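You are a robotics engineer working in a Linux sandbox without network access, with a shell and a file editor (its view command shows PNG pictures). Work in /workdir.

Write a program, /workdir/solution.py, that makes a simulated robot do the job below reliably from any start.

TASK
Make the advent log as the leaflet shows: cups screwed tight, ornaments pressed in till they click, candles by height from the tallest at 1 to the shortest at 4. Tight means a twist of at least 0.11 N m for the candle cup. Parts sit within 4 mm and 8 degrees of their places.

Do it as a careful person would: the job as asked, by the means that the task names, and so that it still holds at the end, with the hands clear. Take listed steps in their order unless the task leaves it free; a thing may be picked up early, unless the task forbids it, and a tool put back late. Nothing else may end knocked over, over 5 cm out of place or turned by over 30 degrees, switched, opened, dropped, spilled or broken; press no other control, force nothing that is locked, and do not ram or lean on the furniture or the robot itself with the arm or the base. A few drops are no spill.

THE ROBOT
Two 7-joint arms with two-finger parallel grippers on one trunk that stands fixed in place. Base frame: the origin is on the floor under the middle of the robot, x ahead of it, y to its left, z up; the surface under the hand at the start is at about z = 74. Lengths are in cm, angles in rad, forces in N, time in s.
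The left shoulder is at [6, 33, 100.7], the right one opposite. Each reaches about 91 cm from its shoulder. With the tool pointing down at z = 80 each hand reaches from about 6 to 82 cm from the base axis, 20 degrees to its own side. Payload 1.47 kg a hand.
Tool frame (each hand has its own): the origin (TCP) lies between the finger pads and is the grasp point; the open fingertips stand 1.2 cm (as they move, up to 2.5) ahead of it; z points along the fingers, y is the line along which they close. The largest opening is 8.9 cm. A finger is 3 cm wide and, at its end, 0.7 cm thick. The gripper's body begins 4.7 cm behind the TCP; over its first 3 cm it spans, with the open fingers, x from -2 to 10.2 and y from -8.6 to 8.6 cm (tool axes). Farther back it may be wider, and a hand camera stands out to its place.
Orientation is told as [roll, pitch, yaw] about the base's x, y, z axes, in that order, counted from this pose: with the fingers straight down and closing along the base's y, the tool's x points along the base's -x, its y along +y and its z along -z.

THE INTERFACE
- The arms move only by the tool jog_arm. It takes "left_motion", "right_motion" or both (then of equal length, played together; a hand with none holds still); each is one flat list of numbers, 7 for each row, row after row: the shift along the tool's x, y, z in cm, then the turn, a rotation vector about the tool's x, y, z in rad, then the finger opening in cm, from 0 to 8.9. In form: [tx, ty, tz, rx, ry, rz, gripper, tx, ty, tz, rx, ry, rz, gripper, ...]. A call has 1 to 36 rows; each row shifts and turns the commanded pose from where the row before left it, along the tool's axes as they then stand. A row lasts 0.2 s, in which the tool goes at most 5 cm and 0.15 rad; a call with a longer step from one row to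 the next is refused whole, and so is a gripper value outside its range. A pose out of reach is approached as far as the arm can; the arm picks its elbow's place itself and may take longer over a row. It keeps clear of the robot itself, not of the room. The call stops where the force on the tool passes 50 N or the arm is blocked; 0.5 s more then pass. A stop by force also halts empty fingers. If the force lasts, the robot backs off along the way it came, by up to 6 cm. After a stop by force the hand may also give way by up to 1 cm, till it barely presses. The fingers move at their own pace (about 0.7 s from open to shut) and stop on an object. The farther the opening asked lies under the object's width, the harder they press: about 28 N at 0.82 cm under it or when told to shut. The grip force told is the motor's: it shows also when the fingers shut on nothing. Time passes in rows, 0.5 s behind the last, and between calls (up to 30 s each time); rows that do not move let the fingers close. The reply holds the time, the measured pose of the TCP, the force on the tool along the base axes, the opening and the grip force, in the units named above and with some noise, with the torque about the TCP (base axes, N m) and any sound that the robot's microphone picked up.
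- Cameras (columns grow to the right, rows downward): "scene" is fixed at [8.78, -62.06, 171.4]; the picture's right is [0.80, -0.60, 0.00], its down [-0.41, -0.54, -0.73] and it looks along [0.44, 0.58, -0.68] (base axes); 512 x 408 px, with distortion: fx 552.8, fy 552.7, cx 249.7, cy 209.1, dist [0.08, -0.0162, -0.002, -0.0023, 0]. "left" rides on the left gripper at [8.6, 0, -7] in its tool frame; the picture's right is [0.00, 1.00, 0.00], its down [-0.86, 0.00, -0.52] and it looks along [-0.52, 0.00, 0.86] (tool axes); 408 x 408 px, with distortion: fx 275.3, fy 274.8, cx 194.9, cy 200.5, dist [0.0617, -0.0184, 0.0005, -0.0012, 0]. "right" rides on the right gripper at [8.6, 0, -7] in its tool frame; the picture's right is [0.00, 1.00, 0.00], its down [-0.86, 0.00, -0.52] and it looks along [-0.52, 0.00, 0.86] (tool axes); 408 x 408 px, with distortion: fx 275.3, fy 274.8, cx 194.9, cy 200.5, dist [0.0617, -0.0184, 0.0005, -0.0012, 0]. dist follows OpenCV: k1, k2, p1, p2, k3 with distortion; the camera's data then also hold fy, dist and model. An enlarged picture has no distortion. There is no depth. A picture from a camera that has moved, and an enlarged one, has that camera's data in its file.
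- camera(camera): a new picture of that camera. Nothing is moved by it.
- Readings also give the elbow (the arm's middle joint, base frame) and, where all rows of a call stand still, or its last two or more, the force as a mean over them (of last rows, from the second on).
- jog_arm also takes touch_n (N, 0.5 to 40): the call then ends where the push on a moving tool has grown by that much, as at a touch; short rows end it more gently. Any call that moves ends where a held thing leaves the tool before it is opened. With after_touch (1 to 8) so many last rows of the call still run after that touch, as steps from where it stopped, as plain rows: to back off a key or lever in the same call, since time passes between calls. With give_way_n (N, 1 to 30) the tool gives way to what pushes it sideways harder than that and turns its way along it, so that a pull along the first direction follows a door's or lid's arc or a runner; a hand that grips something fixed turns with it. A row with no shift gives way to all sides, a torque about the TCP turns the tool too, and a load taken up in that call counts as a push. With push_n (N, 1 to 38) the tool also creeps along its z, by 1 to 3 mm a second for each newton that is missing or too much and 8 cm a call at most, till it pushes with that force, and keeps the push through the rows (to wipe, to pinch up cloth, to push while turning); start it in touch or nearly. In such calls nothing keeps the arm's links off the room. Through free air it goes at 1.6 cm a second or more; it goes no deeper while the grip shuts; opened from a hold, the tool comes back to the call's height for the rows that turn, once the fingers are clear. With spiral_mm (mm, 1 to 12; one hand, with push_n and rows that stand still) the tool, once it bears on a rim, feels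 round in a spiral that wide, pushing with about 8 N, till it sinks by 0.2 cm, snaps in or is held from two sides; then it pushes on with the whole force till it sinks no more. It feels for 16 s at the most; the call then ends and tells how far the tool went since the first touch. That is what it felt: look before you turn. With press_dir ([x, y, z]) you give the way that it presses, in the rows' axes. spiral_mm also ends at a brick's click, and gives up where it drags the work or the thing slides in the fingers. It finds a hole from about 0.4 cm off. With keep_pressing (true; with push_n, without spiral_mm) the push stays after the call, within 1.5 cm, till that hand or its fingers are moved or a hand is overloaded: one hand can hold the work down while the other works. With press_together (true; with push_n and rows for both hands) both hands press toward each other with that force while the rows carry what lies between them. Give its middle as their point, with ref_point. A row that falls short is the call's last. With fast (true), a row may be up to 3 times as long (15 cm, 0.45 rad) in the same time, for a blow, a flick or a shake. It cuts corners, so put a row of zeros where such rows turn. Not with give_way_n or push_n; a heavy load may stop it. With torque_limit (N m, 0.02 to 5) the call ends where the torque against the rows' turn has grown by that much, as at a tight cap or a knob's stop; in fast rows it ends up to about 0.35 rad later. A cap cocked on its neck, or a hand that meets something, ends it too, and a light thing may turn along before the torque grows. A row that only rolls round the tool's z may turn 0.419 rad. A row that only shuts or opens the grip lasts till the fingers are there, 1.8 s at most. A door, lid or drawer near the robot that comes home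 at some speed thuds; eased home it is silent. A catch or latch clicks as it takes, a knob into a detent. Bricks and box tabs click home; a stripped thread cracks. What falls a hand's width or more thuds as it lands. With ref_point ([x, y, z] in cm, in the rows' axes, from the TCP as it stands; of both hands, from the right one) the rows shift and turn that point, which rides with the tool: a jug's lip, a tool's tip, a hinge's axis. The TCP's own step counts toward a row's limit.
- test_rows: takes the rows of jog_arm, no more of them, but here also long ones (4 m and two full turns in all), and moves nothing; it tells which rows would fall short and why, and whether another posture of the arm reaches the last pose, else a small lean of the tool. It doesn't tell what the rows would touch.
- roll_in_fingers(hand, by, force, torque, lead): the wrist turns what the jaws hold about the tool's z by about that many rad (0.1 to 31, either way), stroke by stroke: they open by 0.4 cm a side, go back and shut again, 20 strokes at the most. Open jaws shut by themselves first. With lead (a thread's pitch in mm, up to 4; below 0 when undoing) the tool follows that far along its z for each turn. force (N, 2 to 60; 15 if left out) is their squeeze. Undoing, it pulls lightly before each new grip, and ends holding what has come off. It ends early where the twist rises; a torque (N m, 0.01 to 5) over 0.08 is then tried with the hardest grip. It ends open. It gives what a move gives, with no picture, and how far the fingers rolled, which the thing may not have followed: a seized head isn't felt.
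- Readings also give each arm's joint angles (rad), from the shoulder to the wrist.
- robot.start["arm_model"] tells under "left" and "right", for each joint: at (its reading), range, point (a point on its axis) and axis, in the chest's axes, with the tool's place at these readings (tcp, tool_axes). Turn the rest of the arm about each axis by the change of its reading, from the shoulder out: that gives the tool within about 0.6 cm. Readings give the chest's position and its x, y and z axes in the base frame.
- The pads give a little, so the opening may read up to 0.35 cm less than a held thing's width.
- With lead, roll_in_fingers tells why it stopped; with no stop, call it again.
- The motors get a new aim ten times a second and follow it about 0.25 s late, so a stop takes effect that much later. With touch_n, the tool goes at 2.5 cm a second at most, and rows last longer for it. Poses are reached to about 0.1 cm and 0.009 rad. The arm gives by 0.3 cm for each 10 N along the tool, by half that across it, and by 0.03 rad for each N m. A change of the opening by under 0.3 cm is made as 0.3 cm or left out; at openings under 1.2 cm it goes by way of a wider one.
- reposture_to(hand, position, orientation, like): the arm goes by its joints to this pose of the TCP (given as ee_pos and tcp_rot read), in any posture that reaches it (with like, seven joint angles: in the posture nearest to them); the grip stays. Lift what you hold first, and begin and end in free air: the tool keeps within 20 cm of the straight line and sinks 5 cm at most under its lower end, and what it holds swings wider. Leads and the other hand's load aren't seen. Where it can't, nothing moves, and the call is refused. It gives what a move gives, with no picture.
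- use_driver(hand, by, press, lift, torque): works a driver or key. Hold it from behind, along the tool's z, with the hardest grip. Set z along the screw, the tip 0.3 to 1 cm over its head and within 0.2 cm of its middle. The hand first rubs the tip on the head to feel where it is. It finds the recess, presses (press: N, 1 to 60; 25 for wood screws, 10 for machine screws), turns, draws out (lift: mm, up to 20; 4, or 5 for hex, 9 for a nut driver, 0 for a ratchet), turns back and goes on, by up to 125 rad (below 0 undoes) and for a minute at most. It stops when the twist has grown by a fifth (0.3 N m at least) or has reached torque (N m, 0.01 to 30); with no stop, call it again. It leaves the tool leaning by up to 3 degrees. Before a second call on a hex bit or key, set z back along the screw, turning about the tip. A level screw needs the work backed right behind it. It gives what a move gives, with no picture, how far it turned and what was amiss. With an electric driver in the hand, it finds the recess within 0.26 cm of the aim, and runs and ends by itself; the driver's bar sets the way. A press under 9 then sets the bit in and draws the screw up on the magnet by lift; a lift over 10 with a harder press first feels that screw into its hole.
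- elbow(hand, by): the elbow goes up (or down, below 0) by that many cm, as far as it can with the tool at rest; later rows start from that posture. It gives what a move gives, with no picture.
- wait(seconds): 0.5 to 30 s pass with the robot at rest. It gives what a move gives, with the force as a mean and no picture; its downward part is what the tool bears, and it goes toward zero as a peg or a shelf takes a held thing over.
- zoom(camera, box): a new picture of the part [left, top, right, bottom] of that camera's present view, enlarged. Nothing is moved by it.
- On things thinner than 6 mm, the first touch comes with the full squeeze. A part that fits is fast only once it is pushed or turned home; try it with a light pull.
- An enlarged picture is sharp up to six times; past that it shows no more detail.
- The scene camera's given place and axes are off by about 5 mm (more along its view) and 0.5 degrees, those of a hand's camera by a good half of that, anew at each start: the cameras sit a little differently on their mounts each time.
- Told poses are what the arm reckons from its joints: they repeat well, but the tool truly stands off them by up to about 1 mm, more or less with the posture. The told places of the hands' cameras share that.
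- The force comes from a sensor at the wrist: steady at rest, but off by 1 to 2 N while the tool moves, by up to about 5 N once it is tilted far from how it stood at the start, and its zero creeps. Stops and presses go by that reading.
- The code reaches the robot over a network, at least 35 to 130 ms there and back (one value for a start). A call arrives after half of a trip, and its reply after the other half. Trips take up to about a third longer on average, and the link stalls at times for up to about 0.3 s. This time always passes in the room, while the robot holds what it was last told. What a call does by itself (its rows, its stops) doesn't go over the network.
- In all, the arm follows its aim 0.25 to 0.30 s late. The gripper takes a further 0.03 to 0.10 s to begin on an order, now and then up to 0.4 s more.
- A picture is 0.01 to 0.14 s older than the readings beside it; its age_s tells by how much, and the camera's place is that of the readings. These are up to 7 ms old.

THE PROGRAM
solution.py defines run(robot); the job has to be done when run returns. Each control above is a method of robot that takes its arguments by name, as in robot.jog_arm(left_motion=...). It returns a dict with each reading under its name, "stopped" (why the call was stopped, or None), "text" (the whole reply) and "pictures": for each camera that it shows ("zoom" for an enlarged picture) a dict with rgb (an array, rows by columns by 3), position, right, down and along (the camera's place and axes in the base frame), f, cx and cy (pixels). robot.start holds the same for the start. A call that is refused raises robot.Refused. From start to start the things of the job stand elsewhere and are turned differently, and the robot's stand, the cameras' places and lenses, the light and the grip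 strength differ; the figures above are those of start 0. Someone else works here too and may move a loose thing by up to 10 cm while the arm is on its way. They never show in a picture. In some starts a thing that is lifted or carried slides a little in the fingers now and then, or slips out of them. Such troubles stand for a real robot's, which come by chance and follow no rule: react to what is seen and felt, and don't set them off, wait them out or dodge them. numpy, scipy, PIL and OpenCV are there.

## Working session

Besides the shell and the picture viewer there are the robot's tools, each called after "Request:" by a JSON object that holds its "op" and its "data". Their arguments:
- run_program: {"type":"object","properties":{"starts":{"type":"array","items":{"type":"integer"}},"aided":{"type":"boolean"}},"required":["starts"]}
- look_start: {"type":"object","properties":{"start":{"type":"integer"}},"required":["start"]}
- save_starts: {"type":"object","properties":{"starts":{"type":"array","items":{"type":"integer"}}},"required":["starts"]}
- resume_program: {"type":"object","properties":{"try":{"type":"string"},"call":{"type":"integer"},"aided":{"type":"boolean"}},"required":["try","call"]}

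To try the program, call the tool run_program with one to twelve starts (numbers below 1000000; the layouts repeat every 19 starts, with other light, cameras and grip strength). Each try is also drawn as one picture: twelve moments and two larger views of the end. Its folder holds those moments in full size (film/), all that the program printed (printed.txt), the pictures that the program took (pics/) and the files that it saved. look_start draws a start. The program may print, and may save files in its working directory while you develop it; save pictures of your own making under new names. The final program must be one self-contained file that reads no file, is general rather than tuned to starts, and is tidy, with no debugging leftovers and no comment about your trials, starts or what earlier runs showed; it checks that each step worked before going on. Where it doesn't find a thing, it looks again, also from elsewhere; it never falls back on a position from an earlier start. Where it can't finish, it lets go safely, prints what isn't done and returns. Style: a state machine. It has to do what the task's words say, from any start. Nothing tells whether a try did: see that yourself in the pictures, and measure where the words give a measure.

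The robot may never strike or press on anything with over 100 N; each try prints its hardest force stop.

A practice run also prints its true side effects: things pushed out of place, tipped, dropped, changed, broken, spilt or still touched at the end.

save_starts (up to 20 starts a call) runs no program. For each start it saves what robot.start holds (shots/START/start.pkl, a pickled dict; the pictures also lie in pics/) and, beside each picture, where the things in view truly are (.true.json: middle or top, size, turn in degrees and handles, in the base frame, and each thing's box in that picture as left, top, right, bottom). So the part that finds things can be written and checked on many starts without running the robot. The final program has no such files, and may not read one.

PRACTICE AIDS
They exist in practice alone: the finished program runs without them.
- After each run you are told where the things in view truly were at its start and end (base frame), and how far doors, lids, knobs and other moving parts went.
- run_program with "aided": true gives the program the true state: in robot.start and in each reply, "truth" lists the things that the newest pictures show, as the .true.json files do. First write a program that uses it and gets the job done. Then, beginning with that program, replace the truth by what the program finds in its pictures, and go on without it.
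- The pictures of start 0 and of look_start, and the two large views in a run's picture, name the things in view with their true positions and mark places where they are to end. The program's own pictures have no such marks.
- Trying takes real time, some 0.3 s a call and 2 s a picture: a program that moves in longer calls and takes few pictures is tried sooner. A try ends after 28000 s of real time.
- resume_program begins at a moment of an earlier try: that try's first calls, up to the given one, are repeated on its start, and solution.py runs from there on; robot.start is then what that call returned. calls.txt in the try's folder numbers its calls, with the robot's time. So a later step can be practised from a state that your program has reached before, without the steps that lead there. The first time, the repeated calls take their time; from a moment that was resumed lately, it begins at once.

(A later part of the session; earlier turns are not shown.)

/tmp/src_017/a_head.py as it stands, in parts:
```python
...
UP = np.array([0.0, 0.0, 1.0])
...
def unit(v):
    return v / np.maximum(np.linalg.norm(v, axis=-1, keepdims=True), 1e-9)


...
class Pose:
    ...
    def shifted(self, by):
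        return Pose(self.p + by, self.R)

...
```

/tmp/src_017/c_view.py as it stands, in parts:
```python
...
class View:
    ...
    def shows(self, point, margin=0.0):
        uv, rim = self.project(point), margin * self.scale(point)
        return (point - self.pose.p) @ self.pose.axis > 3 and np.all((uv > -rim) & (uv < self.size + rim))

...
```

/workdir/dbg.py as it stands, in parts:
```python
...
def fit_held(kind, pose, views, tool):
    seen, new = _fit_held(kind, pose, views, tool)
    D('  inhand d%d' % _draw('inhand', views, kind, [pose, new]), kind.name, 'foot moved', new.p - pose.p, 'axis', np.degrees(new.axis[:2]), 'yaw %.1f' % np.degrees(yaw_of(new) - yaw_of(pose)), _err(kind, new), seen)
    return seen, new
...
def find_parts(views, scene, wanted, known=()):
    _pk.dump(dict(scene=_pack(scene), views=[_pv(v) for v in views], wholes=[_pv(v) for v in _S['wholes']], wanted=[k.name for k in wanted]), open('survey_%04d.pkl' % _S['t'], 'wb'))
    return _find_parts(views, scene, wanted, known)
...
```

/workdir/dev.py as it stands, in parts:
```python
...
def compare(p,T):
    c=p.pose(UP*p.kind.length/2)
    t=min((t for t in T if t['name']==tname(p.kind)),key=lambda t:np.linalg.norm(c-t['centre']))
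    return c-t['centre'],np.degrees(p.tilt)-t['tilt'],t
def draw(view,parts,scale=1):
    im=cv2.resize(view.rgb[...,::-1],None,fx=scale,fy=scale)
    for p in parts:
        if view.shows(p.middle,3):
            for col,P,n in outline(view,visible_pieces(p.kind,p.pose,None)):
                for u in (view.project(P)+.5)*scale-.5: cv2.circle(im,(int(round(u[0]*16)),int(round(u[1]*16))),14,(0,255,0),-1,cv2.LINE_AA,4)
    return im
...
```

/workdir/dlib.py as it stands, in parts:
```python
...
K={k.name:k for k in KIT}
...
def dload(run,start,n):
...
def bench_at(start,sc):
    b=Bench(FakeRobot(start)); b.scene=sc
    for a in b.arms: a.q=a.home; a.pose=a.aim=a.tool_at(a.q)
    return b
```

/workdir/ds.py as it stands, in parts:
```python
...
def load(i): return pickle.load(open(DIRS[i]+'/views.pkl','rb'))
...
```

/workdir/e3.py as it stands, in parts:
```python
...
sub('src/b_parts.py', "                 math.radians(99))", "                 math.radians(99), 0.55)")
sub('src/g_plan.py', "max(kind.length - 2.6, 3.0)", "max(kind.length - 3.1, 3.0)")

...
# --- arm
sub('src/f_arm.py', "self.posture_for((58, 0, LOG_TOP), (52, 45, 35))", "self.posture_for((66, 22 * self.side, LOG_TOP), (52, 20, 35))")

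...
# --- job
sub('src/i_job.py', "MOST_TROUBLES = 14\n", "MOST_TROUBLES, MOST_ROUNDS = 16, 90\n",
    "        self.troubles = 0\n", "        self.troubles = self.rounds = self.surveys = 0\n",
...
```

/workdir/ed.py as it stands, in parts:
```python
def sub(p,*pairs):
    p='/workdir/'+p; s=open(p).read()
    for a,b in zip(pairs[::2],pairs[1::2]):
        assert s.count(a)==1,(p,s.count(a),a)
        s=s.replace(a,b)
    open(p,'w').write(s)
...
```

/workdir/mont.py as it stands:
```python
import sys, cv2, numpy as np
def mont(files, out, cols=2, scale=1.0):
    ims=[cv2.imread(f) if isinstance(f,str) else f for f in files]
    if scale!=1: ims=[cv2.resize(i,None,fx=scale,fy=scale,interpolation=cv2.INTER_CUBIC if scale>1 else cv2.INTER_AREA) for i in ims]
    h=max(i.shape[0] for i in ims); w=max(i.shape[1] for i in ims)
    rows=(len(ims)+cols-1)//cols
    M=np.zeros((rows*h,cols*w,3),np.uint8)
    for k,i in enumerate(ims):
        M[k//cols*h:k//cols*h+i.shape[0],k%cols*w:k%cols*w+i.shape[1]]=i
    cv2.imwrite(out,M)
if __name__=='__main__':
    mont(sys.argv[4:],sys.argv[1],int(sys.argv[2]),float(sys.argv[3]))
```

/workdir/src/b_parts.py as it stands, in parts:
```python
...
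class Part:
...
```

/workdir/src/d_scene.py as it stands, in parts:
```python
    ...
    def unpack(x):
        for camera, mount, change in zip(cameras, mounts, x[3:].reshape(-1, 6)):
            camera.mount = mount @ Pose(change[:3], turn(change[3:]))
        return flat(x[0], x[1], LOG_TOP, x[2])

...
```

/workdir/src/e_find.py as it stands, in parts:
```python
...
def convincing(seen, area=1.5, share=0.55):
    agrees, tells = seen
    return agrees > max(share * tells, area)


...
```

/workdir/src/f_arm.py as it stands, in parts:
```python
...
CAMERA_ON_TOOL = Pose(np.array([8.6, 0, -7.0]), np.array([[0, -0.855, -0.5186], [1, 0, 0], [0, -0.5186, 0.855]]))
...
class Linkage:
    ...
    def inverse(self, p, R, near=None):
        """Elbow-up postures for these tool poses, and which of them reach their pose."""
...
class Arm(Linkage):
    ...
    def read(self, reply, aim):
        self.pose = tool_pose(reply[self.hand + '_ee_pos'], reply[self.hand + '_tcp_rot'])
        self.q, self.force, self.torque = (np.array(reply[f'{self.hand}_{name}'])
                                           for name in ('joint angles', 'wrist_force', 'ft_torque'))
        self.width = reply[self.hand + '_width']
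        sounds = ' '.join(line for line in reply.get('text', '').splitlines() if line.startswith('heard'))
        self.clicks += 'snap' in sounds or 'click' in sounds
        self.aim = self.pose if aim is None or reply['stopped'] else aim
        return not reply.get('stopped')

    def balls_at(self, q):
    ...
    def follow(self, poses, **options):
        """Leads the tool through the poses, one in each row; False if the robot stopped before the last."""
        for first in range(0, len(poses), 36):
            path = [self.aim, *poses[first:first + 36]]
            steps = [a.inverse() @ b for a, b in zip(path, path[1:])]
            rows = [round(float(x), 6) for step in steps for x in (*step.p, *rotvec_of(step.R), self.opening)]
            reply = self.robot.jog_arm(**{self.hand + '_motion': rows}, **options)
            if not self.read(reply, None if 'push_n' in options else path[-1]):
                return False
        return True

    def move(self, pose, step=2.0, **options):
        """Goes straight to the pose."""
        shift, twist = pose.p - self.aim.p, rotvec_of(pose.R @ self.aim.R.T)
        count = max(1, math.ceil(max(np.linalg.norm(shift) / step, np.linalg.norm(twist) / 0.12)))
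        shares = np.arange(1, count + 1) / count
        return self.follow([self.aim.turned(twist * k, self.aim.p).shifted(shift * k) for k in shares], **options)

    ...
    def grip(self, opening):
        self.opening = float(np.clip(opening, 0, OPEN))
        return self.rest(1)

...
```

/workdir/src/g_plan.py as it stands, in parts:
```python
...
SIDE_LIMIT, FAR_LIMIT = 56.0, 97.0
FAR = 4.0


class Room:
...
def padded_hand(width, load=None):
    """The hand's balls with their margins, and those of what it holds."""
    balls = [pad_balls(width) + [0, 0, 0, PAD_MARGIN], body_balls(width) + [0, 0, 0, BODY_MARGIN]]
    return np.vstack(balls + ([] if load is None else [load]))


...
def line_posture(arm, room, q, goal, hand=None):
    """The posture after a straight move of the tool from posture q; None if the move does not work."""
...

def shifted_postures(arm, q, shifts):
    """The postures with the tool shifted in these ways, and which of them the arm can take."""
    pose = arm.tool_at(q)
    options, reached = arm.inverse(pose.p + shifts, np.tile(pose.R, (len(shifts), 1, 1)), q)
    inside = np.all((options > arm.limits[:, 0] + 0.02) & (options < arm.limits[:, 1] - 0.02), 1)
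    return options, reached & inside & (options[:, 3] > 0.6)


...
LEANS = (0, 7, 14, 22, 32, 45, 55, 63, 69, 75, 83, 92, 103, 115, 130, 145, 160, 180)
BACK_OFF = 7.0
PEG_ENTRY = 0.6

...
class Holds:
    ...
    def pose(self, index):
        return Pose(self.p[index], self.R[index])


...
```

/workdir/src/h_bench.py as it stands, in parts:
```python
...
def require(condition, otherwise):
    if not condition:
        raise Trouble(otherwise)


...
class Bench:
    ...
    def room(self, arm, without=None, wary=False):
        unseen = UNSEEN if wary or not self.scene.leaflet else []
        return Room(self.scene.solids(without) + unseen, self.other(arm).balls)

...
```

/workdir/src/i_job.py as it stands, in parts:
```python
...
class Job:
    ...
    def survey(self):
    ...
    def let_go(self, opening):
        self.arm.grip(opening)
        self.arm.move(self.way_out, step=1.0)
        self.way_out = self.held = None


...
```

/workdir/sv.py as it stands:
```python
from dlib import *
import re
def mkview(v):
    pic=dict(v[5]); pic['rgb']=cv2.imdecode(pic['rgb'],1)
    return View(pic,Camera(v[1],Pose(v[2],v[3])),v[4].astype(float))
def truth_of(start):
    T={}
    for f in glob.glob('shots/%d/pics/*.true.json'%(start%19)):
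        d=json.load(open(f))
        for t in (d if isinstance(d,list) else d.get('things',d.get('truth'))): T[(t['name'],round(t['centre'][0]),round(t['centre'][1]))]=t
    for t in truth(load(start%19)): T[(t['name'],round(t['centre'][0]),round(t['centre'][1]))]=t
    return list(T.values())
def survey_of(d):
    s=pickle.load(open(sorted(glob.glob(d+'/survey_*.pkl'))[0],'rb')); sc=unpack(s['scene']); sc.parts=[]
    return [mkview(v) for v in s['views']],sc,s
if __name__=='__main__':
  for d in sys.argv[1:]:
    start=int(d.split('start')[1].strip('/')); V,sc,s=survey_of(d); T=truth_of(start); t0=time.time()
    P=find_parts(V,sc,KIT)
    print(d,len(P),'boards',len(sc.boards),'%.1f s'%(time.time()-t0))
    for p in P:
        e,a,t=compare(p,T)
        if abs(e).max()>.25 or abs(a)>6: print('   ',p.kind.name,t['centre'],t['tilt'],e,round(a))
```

```bash
cd /workdir && sed -n '795,880p' runs/017_start11/dbg.txt | grep -v "^      #" | cut -c1-200; echo; sed -n '690,802p' runs/017_start6/dbg.txt | cut -c1-200 | tail -80
```

```text
RECOVER t=1121 cpu=57
SURVEY t=1134 cpu=57
  log n 18 moved [0.02 0.03 0.  ] 0.65
  log [59.22  4.93 78.5 ] -2.4 boards 2 leaflet [78.55  4.3  74.  ] parts 13 [(array([-0.39,  0.1 ,  0.17]), array([ 0.04, -0.1 ,  0.05])), (array([-0.14,  0.04,  0.26]), array([-0.08, -0.17,  0.25]))
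    cup [64.11  9.43 79.9 ] 0
    cup [63.73  0.04 79.9 ] 0
    cup [54.33  0.42 79.9 ] 0
    cup [54.72  9.82 79.9 ] 0
    cone [67.02  4.46 80.4 ] 0
    cone [51.39  5.19 80.4 ] 0
    toadstool [59.27 12.94 81.1 ] 0
    toadstool [58.61 -2.84 81.1 ] 0
    star [59.04  4.84 85.83] 0
    tall candle [62.34 26.17 76.56] 89
    short candle [65.67 23.11 79.35] 0
    tallest candle [65.02 29.05 80.65] 0
    shortest candle [64.36 35.03 78.1 ] 0
CHOOSE t=1170 cpu=61
  !! choose Trouble('the tall candle is not where it was')
RECOVER t=1187 cpu=61
SURVEY t=1187 cpu=61
  log n 18 moved [ 0.   -0.02  0.  ] 0.10
  log [59.23  4.91 78.5 ] -2.3 boards 2 leaflet [78.4  4.3 74. ] parts 13 [(array([-0.39,  0.1 ,  0.17]), array([ 0.04, -0.1 ,  0.05])), (array([-0.14,  0.04,  0.26]), array([-0.08, -0.17,  0.25]))]
    cup [64.11  9.42 79.9 ] 0
    cup [63.74  0.03 79.9 ] 0
    cup [54.34  0.4  79.9 ] 0
    cup [54.71  9.79 79.9 ] 0
    cone [67.02  4.45 80.4 ] 0
    cone [51.39  5.16 80.4 ] 0
    toadstool [59.26 12.92 81.1 ] 0
    toadstool [58.62 -2.86 81.1 ] 0
    star [59.04  4.82 85.83] 0
    tall candle [62.35 26.16 76.57] 90
    short candle [65.64 23.08 79.35] 0
    tallest candle [65.01 29.03 80.65] 0
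    shortest candle [64.1  34.98 78.1 ] 0
CHOOSE t=1220 cpu=64
  !! choose Trouble('the tall candle is not where it was')
RECOVER t=1238 cpu=65

      #712 1022 jog r  [55.97, -7.53, 84.56] [ 1. 28. 81.] F [-1.0, -0.3, -0.9] Tz 0.04 w 3.25   
ALIGN t=1022 cpu=56
      #713 1024 rep l  [55.9, 15.23, 97.23] [  0. -34. -90.] F [0.5, 0.8, 0.0] Tz -0.07 w 8.89 ('q', array([ 0.14,  0.14, -0.02,  1.95,  0.68,  1.08,  1.35]))  
  log n 5 moved [0.01 0.03 0.  ] 0.10
  inhand d46 toadstool foot moved [ 0.27 -0.03  0.05] axis [-3.93 -0.46] yaw -0.1 c [56.01 -8.17 82.83] err [ 0.01 -0.17 -0.17] tilt 4.0 true 12 [ 9.95 12.55]
      #718 1026 rep l  [35.39, 22.61, 105.37] [  0. -24. -45.] F [-0.5, 0.6, 0.2] Tz -0.03 w 8.89 ('q', array([ 0.19, -0.9 , -0.  ,  2.62,  0.26,  1.08,  2.46]))  
LOWER t=1026 cpu=56
      #719 1028 jog r  [55.82, -7.27, 82.99] [ 6. 29. 84.] F [-0.7, -0.4, -0.9] Tz 0.03 w 3.25   
      #720 1030 jog r {'touch_n': 4} [55.86, -7.27, 82.39] [ 6. 29. 84.] F [-0.9, -0.2, -0.7] Tz 0.04 w 3.25  stopped in row 7 (right): TOUCH 
      #721 1047 jog r {'push_n': 5, 'spiral_mm': 3.5} [55.86, -7.27, 82.11] [ 6. 29. 85.] F [0.3, -2.3, 4.9] Tz 0.03 w 3.18   ['the right tool went since the first touch: [-0.01, 0.0, -0.26]']
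      #722 1048 jog r  [55.6, -7.07, 84.24] [ 6. 29. 84.] F [-0.8, -0.4, -1.3] Tz 0.03 w 3.18   
ALIGN t=1048 cpu=56
      #723 1050 rep l  [55.57, 15.67, 96.97] [  0. -34. -90.] F [0.4, 1.1, 0.4] Tz -0.07 w 8.89 ('q', array([ 0.14,  0.13, -0.02,  1.97,  0.68,  1.07,  1.34]))  
  log n 5 moved [ 0.   -0.01  0.  ] -0.05
  inhand d47 toadstool foot moved [0.32 0.76 0.14] axis [ -4.92 -14.92] yaw -1.7 c [55.65 -7.6  82.57] err [ 0.05 -0.1  -0.33] tilt 15.9 true 14 [ 9.16 11.94]
      #728 1053 rep l  [35.42, 22.55, 105.39] [ -0. -24. -45.] F [-0.9, 0.6, -0.1] Tz 0.0 w 8.89 ('q', array([ 0.19, -0.89, -0.  ,  2.62,  0.26,  1.08,  2.46]))  
LOWER t=1053 cpu=57
      #729 1054 jog r  [55.78, -6.92, 82.71] [10. 44. 86.] F [-0.5, -0.9, -0.9] Tz 0.0 w 3.18   
      #730 1056 jog r {'touch_n': 4} [55.83, -6.91, 82.0] [10. 44. 86.] F [-0.6, -0.7, -0.4] Tz 0.03 w 3.18  stopped in row 8 (right): TOUCH 
      #731 1068 jog r {'push_n': 5, 'spiral_mm': 3.5} [55.93, -7.44, 81.49] [10. 44. 85.] F [-2.1, -1.4, 1.0] Tz 0.06 w 3.15  stopped in row 3 (right): it sank and bears again, or is held from two sid
RELEASE t=1068 cpu=57
      #732 1069 jog r  [55.96, -7.4, 81.48] [10. 44. 85.] F [-1.0, -0.2, -1.0] Tz 0.06 w 4.79   
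      #733 1070 jog r  [56.33, -6.21, 82.79] [10. 44. 85.] F [-0.9, -0.4, -1.1] Tz 0.05 w 4.79   
  confirm d48 toadstool moved [-0.17  0.23 -0.  ] c [55.64 -8.13 79.85] err [-0.26 -0.03 -0.55] tilt 0.0 true 6 [7.41 7.63]
CHOOSE t=1070 cpu=57
PRESS t=1070 cpu=57
      #735 1072 jog r  [56.33, -6.2, 82.82] [10. 44. 85.] F [-0.9, -0.1, -0.9] Tz 0.05 w 3.15   
      #736 1075 rep r  [55.98, -8.0, 110.37] [  0.   0. 149.] F [-0.9, -0.7, -0.8] Tz -0.02 w 3.15 ('q', array([ 0.49,  0.32, -0.03,  1.24,  0.01,  1.58,  1.  ]))  
      #737 1076 rep r  [56.04, -8.0, 88.35] [ -0.   0. 149.] F [-0.8, -0.2, -0.8] Tz 0.0 w 3.15 ('q', array([ 0.48,  0.38, -0.02,  1.8 ,  0.01,  0.97,  1.  ]))  
  confirm d49 toadstool NONE [-5.6   7.28]
  !! press Trouble('the toadstool is not in its place')
RECOVER t=1076 cpu=57
SURVEY t=1076 cpu=57
      #739 1079 rep r  [35.38, -22.57, 105.42] [ -0. -24.  45.] F [-0.8, -0.5, -0.5] Tz -0.03 w 3.15 ('q', array([ 0.19, -0.89,  0.  ,  2.62,  0.25,  1.09,  2.47]))  
      #740 1081 rep l  [53.04, 30.84, 103.61] [ -0.   3. -30.] F [0.1, 0.2, 0.3] Tz -0.02 w 8.89 ('q', array([ 0.06,  0.02,  0.  ,  1.81, -0.02,  1.37,  2.68]))  
      #746 1084 rep l  [65.81, 30.99, 103.04] [   0.   12. -115.] F [-0.7, 0.1, 0.2] Tz -0.05 w 8.89 ('q', array([ 0.1 ,  0.37,  0.01,  1.41, -0.2 ,  1.31,  1.28]))  
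      #752 1086 rep l  [67.26, 24.24, 99.49] [  0.  13. 170.] F [-0.8, 0.5, 0.3] Tz -0.04 w 8.89 ('q', array([ 0.1 ,  0.32,  0.04,  1.62, -0.  ,  0.97, -0.03]))  
      #758 1090 rep l  [35.45, 22.59, 105.44] [  0. -24. -45.] F [-1.0, 0.9, 0.0] Tz -0.01 w 8.89 ('q', array([ 0.19, -0.89,  0.  ,  2.62,  0.26,  1.08,  2.47]))  
      #759 1092 rep r  [53.04, -30.79, 103.61] [-0.  3. 30.] F [-1.0, -0.4, -0.6] Tz -0.01 w 3.15 ('q', array([ 0.06,  0.01,  0.  ,  1.82, -0.03,  1.36,  2.68]))  
      #760 1093 jog r  [53.02, -30.79, 103.58] [-0.  3. 30.] F [-1.0, -0.4, -0.5] Tz -0.01 w 8.89   ['heard: thud, thud']
      #766 1096 rep r  [65.84, -30.97, 102.97] [  0.  11. 115.] F [-0.8, -0.4, -0.6] Tz 0.02 w 8.89 ('q', array([ 0.1 ,  0.37,  0.01,  1.4 , -0.19,  1.31,  1.28]))  
      #772 1099 rep r  [67.3, -24.16, 99.43] [   0.   13. -170.] F [-1.0, -0.6, -0.5] Tz 0.0 w 8.89 ('q', array([ 0.12,  0.32,  0.03,  1.63, -0.  ,  0.96, -0.03]))  
      #778 1103 rep r  [58.23, -15.26, 100.84] [-0. -9. 55.] F [-0.8, -0.9, -0.7] Tz -0.02 w 8.89 ('q', array([ 0.33,  0.15, -0.04,  1.76,  0.11,  1.1 ,  2.43]))  
      #780 1106 rep r  [67.15, -12.12, 102.46] [  0.   3. 125.] F [-1.0, -0.4, -0.5] Tz 0.0 w 8.89 ('q', array([ 0.35,  0.66,  0.01,  0.95, -0.06,  1.52,  1.31]))  
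      #782 1108 rep r  [35.42, -22.55, 105.42] [  0. -24.  45.] F [-0.8, -0.7, -0.3] Tz -0.02 w 8.89 ('q', array([ 0.19, -0.89,  0.  ,  2.62,  0.26,  1.08,  2.47]))  
      #783 1110 rep l  [58.18, 0.58, 100.83] [  0.  -9. -55.] F [-0.4, 0.6, 0.2] Tz -0.02 w 8.89 ('q', array([ 0.54,  0.37, -0.01,  1.48,  0.07,  1.16,  2.69]))  
      #785 1113 rep l  [62.84, 0.04, 102.53] [   0.    3. -125.] F [-0.5, 0.3, 0.4] Tz -0.03 w 8.89 ('q', array([ 0.52,  0.76,  0.06,  0.78, -0.09,  1.6 ,  1.52]))  
  log n 34 moved [ 0.   -0.04  0.  ] -0.54
  confirm d50 toadstool NONE [-32.17  32.17]
      #787 1119 rep l  [36.01, 25.82, 103.59] [  0.   3. -30.] F [0.3, 0.0, 0.5] Tz -0.02 w 8.89 ('q', array([ 0.2 , -0.54,  0.04,  2.33,  0.  ,  1.4 ,  2.85]))  
      #793 1122 rep l  [48.8, 25.97, 103.08] [   0.   11. -115.] F [-0.6, 0.4, 0.1] Tz -0.05 w 8.89 ('q', array([ 0.3 , -0.19, -0.03,  2.08, -0.21,  1.22,  1.47]))  
      #799 1125 rep l  [50.28, 19.25, 99.48] [  0.  13. 170.] F [-0.8, 0.9, 0.0] Tz -0.05 w 8.89 ('q', array([ 0.34, -0.2 , -0.03,  2.24, -0.05,  0.87,  0.16]))  
      #805 1128 rep l  [35.46, 22.51, 105.42] [  0. -24. -45.] F [-0.5, 1.0, -0.2] Tz -0.05 w 8.89 ('q', array([ 0.19, -0.9 ,  0.  ,  2.62,  0.26,  1.08,  2.47]))  
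      #806 1130 rep r  [36.01, -25.74, 103.57] [ 0.  3. 30.] F [-1.1, -0.8, -0.3] Tz -0.01 w 8.89 ('q', array([ 0.2 , -0.54,  0.03,  2.33,  0.  ,  1.4 ,  2.85]))  
      #812 1132 rep r  [48.79, -25.95, 103.08] [  0.  11. 115.] F [-0.5, -0.5, -0.6] Tz 0.01 w 8.89 ('q', array([ 0.28, -0.18, -0.02,  2.07, -0.21,  1.23,  1.46]))  
      #818 1135 rep r  [50.26, -19.21, 99.52] [  -0.   13. -170.] F [-0.7, -0.7, -0.7] Tz 0.0 w 8.89 ('q', array([ 0.34, -0.2 , -0.02,  2.24, -0.04,  0.87,  0.16]))  
      #824 1142 rep r  [35.44, -22.51, 105.39] [ -0. -24.  45.] F [-0.7, -0.6, -0.5] Tz -0.02 w 8.89 ('q', array([ 0.19, -0.89,  0.  ,  2.62,  0.26,  1.08,  2.46]))  
      #825 1144 rep l  [56.05, 13.78, 103.61] [ -0.   3. -30.] F [0.1, 0.5, 0.1] Tz -0.02 w 8.89 ('q', array([ 0.33,  0.25,  0.04,  1.52, -0.02,  1.43,  2.99]))  
      #831 1147 rep l  [68.82, 13.97, 103.07] [  -0.   11. -115.] F [-0.5, 0.1, 0.5] Tz -0.05 w 8.89 ('q', array([ 0.36,  0.73,  0.02,  0.83, -0.2 ,  1.57,  1.5 ]))  
      #837 1149 rep l  [70.3, 7.24, 99.51] [ -0.  13. 170.] F [-0.9, 1.1, 0.2] Tz -0.04 w 8.89 ('q', array([ 0.39,  0.62,  0.01,  1.17, -0.06,  1.13,  0.24]))  
      #843 1153 rep l  [35.44, 22.58, 105.38] [ -0. -24. -45.] F [-0.5, 1.2, 0.2] Tz -0.04 w 8.89 ('q', array([ 0.19, -0.89,  0.  ,  2.62,  0.26,  1.08,  2.47]))  
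      #844 1155 rep r  [56.03, -13.74, 103.6] [ 0.  3. 30.] F [-0.8, -0.5, -0.9] Tz -0.02 w 8.89 ('q', array([ 0.35,  0.25,  0.03,  1.52, -0.01,  1.43,  2.99]))  
      #850 1158 rep r  [68.74, -13.99, 103.09] [ -0.  11. 115.] F [-0.8, -0.7, -1.1] Tz 0.0 w 8.89 ('q', array([ 0.36,  0.71,  0.02,  0.86, -0.21,  1.55,  1.51]))  
      #856 1161 rep r  [70.3, -7.27, 99.41] [   0.   13. -170.] F [-0.8, -0.8, -0.8] Tz -0.01 w 8.89 ('q', array([ 0.39,  0.62,  0.  ,  1.17, -0.06,  1.13,  0.24]))  
  log [63.8  -7.34 78.5 ] 95.5 boards 2 leaflet [83.35 -7.1  74.  ] parts 12 [(array([0.04, 0.02, 0.26]), array([-0.65, -0.09, -0.18])), (array([ 0.29, -0.09, -0.17]), array([-0.14, -0.19,  0.22]))]
    cup [58.68 -3.11 79.9 ] 0
    cup [68.03 -2.22 79.9 ] 0
    cup [ 68.93 -11.58  79.9 ] 0
    cup [ 59.57 -12.47  79.9 ] 0
    cone [63.02  0.37 80.4 ] 0
    cone [ 64.52 -15.05  80.4 ] 0
    toadstool [71.41 -6.82 81.1 ] 0
    shortest candle [64.26 18.29 76.9 ] 0
    tall candle [71.44 13.1  79.4 ] 0
    tallest candle [70.73 19.02 80.65] 0
    short candle [76.93 25.62 77.75] 0
    star [ 72.16 -30.93  82.83] 0
CHOOSE t=1161 cpu=70
  !! choose Trouble('no toadstool is to be seen')
RECOVER t=1161 cpu=70
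```

```bash
cd /workdir && grep -n "def release" -A18 /tmp/src_017/i_job.py; grep -n "def let_go" -A8 /tmp/src_017/i_job.py; grep -n "^73[1-6] " runs/017_start6/calls.txt | cut -c1-600
```

```text
147:    def release(self):
148-        arm, transfer, part = self.arm, self.transfer, self.transfer.part
149-        part.pose, part.views = self.scene.resting(part.kind, arm.pose @ self.held, transfer.goal.depth), []
150-        self.scene.parts.append(part)
151-        self.way_out = arm.aim.shifted(-BACK_OFF * arm.aim.axis)
152-        self.let_go(transfer.place.opening[transfer.put])
153-        if part.tilt < 0.1:
154-            part.pose = self.look_again(part, f'the {part.kind.name} did not stay where it was put')
155-            self.scene.take_in(part)
156-        self.transfer = None
157-        return self.choose
158-
159-    def nudge(self):
160-        """Pushes a part that cannot be taken to where there is more room."""
161-        nudge = next(filter(None, (best_nudge(self.bench.rooms(part), part) for part in self.stuck)), None)
162-        require(nudge, f'no way to take the {self.stuck[0].kind.name}')
163-        self.go(nudge.arm, nudge.q, 0)
164-        self.reach_in(nudge.tool)
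165-        self.arm.shift(nudge.stroke, step=0.3, touch_n=5)
313:    def let_go(self, opening):
314-        self.arm.grip(opening)
315-        self.arm.move(self.way_out, step=1.0)
316-        self.way_out = self.held = None
317-
318-
319-def clockwise(first, pose):
320-    """How far the tool has turned from its first pose, seen from above."""
321-    return (yaw_of(first) - yaw_of(pose) + 0.3) % (2 * np.pi) - 0.3
731:731 1068.1 s jog_arm
732:732 1069.1 s jog_arm
733:733 1070.3 s jog_arm
734:734 1070.3 s zoom
735:735 1071.8 s jog_arm
736:736 1074.7 s reposture_to
```

```bash
cd /workdir && cat > t27.py <<'E'
from sv import *
f=sys.argv[1]
s=pickle.load(open(f,'rb')); sc=unpack(s['scene']); V=[mkview(v) for v in s['views']]
print([ (p.kind.name) for p in sc.parts], s['wanted'])
t0=time.time(); P=find_parts(V,sc,[K[n] for n in s['wanted']],sc.parts); print(time.time()-t0)
for p in P: print(p.kind.name,p.middle,np.degrees(p.tilt).round())
if len(sys.argv)>2:
    pt=np.array(eval(sys.argv[2]))
    ims=[draw(v,P) for v in V if v.shows(pt,-2)]
    ims=[cv2.resize(i,(400,400)) for i in ims][:8]
    while len(ims)%4: ims.append(ims[0]*0)
    cv2.imwrite('/tmp/o.png',np.vstack([np.hstack(ims[i:i+4]) for i in range(0,len(ims),4)]))
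E
python3 t27.py runs/017_start11/survey_1169.pkl "(63,26,78)"; grep -n "tall candle" runs/017_start11/dbg.txt | cut -c1-150
```

```text
['cup', 'cup', 'cup', 'cup', 'cone', 'cone', 'toadstool', 'toadstool', 'star'] ['tallest candle', 'tall candle', 'short candle', 'shortest candle']
2.0309619903564453
shortest candle [60.128 27.219 76.579] 90.0
tall candle [65.674 23.091 79.4  ] 0.0
tallest candle [64.992 29.056 80.65 ] 0.0
short candle [64.275 35.047 78.15 ] 0.0
22:    tall candle [65.69 23.09 79.4 ] 0
141:    tall candle [65.7  23.13 79.4 ] 0
643:    tall candle [65.72 23.1  79.4 ] 0
730:    tall candle [65.71 23.13 79.4 ] 0
827:    tall candle [62.34 26.17 76.56] 89
839:  !! choose Trouble('the tall candle is not where it was')
865:    tall candle [62.35 26.16 76.57] 90
877:  !! choose Trouble('the tall candle is not where it was')
```

View /tmp/o.png

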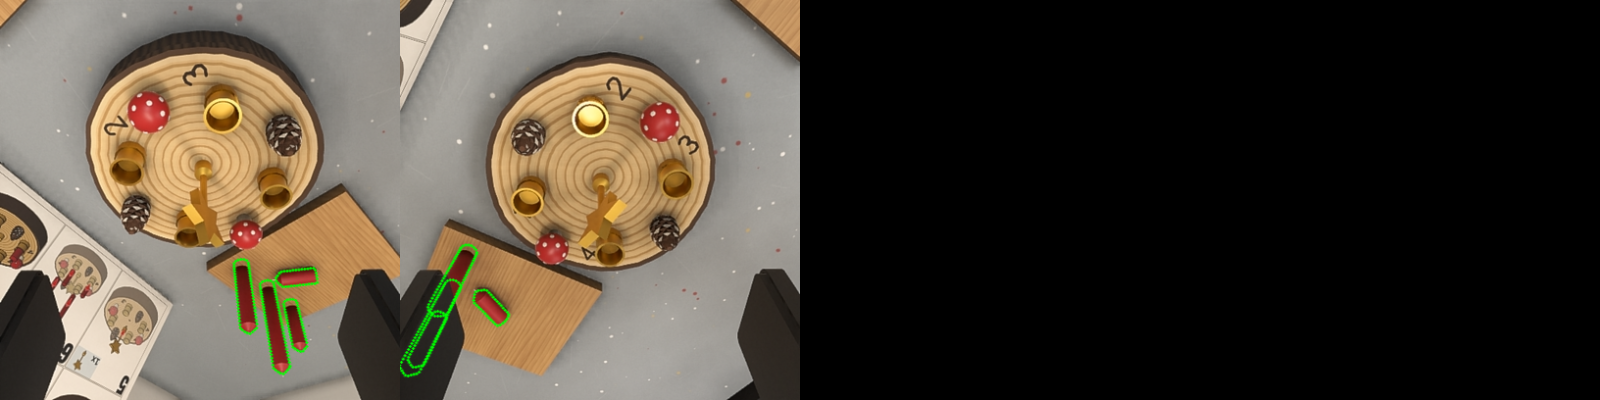

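```bash
cd /workdir && python3 - <<'E'
from ed import *
sub('src/f_arm.py',"""        self.aim = self.pose if aim is None or reply['stopped'] else aim
        return not reply.get('stopped')
""","""        short = aim and np.linalg.norm(aim.p - self.pose.p) > 0.6 + 0.12 * np.linalg.norm(self.force)
        arrived = not (short or reply.get('stopped'))
        self.aim = aim if aim and arrived else self.pose
        return arrived
""",
"""            reply = self.robot.jog_arm(**{self.hand + '_motion': rows}, **options)
            if not self.read(reply, None if 'push_n' in options else path[-1]):
""","""            if not self.read(self.robot.jog_arm(**{self.hand + '_motion': rows}, **options), path[-1]):
""")
sub('src/g_plan.py',"""def shifted_postures(""","""def way_back(arm, room, opening):
    \"\"\"Where the hand can withdraw to from what it lets go: back along its axis or, failing that, more upward.\"\"\"
    back, inward = -arm.aim.axis, unit((arm.shoulder - arm.aim.p) * [1, 1, 0])
    goals = [arm.aim.shifted(BACK_OFF * unit(way)) for way in (back, back + UP, back + inward / 2, UP, UP + inward / 2)]
    return next((goal for hand in (padded_hand(opening), None) for goal in goals
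                 if line_posture(arm, room, arm.q, goal, hand) is not None), goals[0])


def shifted_postures(""",
"BACK_OFF = 7.0\n","","FAR = 4.0\n","FAR = 4.0\nBACK_OFF = 7.0\n")
sub('src/i_job.py',"""        self.way_out = arm.aim.shifted(-BACK_OFF * arm.aim.axis)
        self.let_go(transfer.place.opening[transfer.put])
""","""        self.way_out = way_back(arm, self.bench.room(arm), transfer.place.opening[transfer.put])
        self.let_go(transfer.place.opening[transfer.put])
""","""            self.way_out = arm.aim.shifted(-BACK_OFF * arm.aim.axis)
        if self.way_out:""","""            self.way_out = way_back(arm, self.bench.room(arm), arm.width + 0.8)
        if self.way_out:""",
"""        self.arm.grip(opening)
        self.arm.move(self.way_out, step=1.0)
        self.way_out = self.held = None
""","""        way_out, self.way_out, self.held = self.way_out, None, None
        self.arm.grip(opening)
        require(self.arm.move(way_out, step=1.0), 'the hand did not get clear')
""")
E
./build.sh dev
ls runs | tail -3; cat t24.py
```

```text
2260 solution.py
018_start11
018_start4
018_start6
from dlib import *
for st,n in ((0,10),(0,22),(0,25),(4,22),(4,25),(10,29),(10,32),(10,33)):
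    r=dload(12,st,n)
    if not r: print(st,n,'none'); continue
    k,poses,V,sc,T=r; b=bench_at(st,sc); part=Part(k,poses[0])
    for v in V: b.read(v,part,held=True)
    tool=V[0].told@CAMERA_ON_TOOL.inverse(); t0=time.time()
    seen,pose=fit_held(k,poses[0],V,tool); d,a,t=compare(Part(k,pose),T)
    print(st,n,k.name,seen,'err',d,'tilt err %.1f'%a,t['tilt'],'old',compare(Part(k,poses[1]),T)[:2],'%.2f'%(time.time()-t0))
```

```bash
cd /workdir && cat > t28.py <<'E'
from dlib import *
import re
run=int(sys.argv[1])
for d in sorted(glob.glob('runs/%03d_start*'%run)):
    st=int(d.split('start')[1])
    for f in sorted(glob.glob(d+'/d*_inhand_*.jpg')):
        n=int(os.path.basename(f)[1:4]); r=dload(run,st,n)
        if not r: continue
        k,poses,V,sc,T=r; b=bench_at(st if os.path.exists('shots/%d'%st) else st%19,sc); part=Part(k,poses[0])
        for v in V: b.read(v,part,held=True)
        tool=V[0].told@CAMERA_ON_TOOL.inverse(); t0=time.time()
        seen,pose=fit_held(k,poses[0],V,tool)
        dp=pose.p-poses[1].p
        try: e,a,t=compare(Part(k,pose),T)
        except Exception: e,a=np.zeros(3),0
        if not convincing(seen,3.0) or abs(dp[:2]).max()>.12 or abs(a)>4: print(st,n,k.name,len(V),seen.round(1),'vs old',dp.round(2),'err',e.round(2),'tilt err %.1f'%a)
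E
python3 t28.py 17
```

```text
0 10 cup 2 [ 5.6 11.9] vs old [0. 0. 0.] err [ 0.04 -0.09  0.04] tilt err 0.5
0 30 toadstool 2 [ 9.6 11.7] vs old [0.07 0.75 0.01] err [-0.06 -0.02  0.14] tilt err 0.1
0 31 toadstool 2 [ 9.5 11.8] vs old [ 0. -0. -0.] err [ 0.18 -0.43 -0.41] tilt err -23.8
0 56 short candle 2 [13.5 18.6] vs old [ 0.09  0.01 -0.01] err [ 0.33 -0.02 -0.01] tilt err 4.7
0 57 short candle 2 [13.5 19.8] vs old [0.03 0.01 0.01] err [0.25 0.   0.1 ] tilt err -4.6
0 58 short candle 2 [14.8 18.5] vs old [ 0.02 -0.    0.01] err [0.22 0.   0.14] tilt err -4.5
0 62 short candle 2 [20.5 22.4] vs old [0.07 0.31 0.02] err [-0.05 -0.39  0.07] tilt err 4.4
0 65 short candle 2 [20.6 23. ] vs old [0.28 0.24 0.04] err [-0.21 -0.24  0.06] tilt err 5.9
0 76 short candle 2 [19.8 23.2] vs old [0.23 0.32 0.04] err [-0.24 -0.25  0.03] tilt err 5.8
0 77 short candle 2 [20.5 23.5] vs old [-0.05  0.12 -0.01] err [-0.23 -0.17 -0.03] tilt err 0.2
10 22 cone 2 [0.7 9.6] vs old [-0.    0.01 -0.  ] err [-0.04  0.12 -0.03] tilt err 2.6
10 42 toadstool 2 [ 9.3 10.6] vs old [-0.02  0.   -0.01] err [ 0.13 -0.32 -0.69] tilt err 9.2
10 47 toadstool 2 [6.6 9.7] vs old [-0.02 -0.01  0.05] err [ 0.26 -0.58 -0.06] tilt err -6.6
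10 48 toadstool 2 [ 7.5 11.7] vs old [0. 0. 0.] err [ 0.64 -0.57 -0.62] tilt err -42.8
10 53 toadstool 2 [ 4.1 11.4] vs old [ 0.01  0.14 -0.69] err [ 0.14  0.22 -1.14] tilt err 0.4
10 61 toadstool 2 [13.4 14.6] vs old [ 0.   -0.01 -0.  ] err [ 0.27  0.06 -0.06] tilt err -5.0
10 65 toadstool 2 [ 9.  10.5] vs old [-0.01 -0.05 -0.02] err [-0.13  0.07 -0.53] tilt err 9.6
11 48 shortest candle 2 [12.5 15.8] vs old [ 0.16 -0.57 -0.16] err [ 0.05 -0.26 -0.07] tilt err 2.8
11 51 shortest candle 2 [11.8 14.9] vs old [ 0.09  0.08 -0.7 ] err [-0.07 -0.04 -0.3 ] tilt err -6.2
11 52 shortest candle 2 [11.4 13.2] vs old [ 0.13  0.04 -0.69] err [-0.12  0.07 -0.24] tilt err -5.9
11 53 shortest candle 2 [11.7 12.8] vs old [-0. -0. -0.] err [-0.15  0.    0.38] tilt err -7.0
11 54 shortest candle 2 [11.7 12.8] vs old [-0.  0. -0.] err [-0.13  0.06  0.35] tilt err -6.8
18 23 cone 2 [7.  8.4] vs old [-1.25  0.28  0.29] err [ 0.15 -0.    0.01] tilt err 28.7
4 39 toadstool 2 [6.2 8.8] vs old [ 0. -0.  0.] err [ 0.17  0.44 -0.46] tilt err -31.9
4 46 toadstool 2 [7.7 8.8] vs old [ 0.09 -0.04 -0.01] err [-0.43  0.16 -0.82] tilt err -4.3
4 49 toadstool 2 [10.9 11.9] vs old [ 0.09  0.02 -0.01] err [ 0.1  -0.03  0.06] tilt err -8.7
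4 53 toadstool 2 [ 7.5 10.6] vs old [ 0. -0.  0.] err [-0.24  0.05 -0.07] tilt err -5.9
4 100 toadstool 2 [ 9.1 12.4] vs old [-0. -0. -0.] err [-0.31  0.09 -0.49] tilt err -6.4
4 105 toadstool 2 [ 6.1 11.1] vs old [ 0.09  0.11 -0.71] err [ 0.06  0.09 -0.87] tilt err 0.3
6 45 toadstool 2 [10.  12.4] vs old [-0.37 -0.72 -0.25] err [-0.27 -0.39 -0.09] tilt err -21.8
6 46 toadstool 2 [10.  12.6] vs old [-0.  0. -0.] err [ 0.01 -0.17 -0.17] tilt err -8.0
```

```bash
cd /workdir && python3 mont.py /tmp/o.png 2 1 runs/017_start10/d022_*.jpg runs/017_start0/d010_*.jpg runs/017_start0/d031_*.jpg runs/017_start10/d048_*.jpg runs/017_start4/d039_*.jpg runs/017_start18/d023_*.jpg
```

```text
(no output)
```

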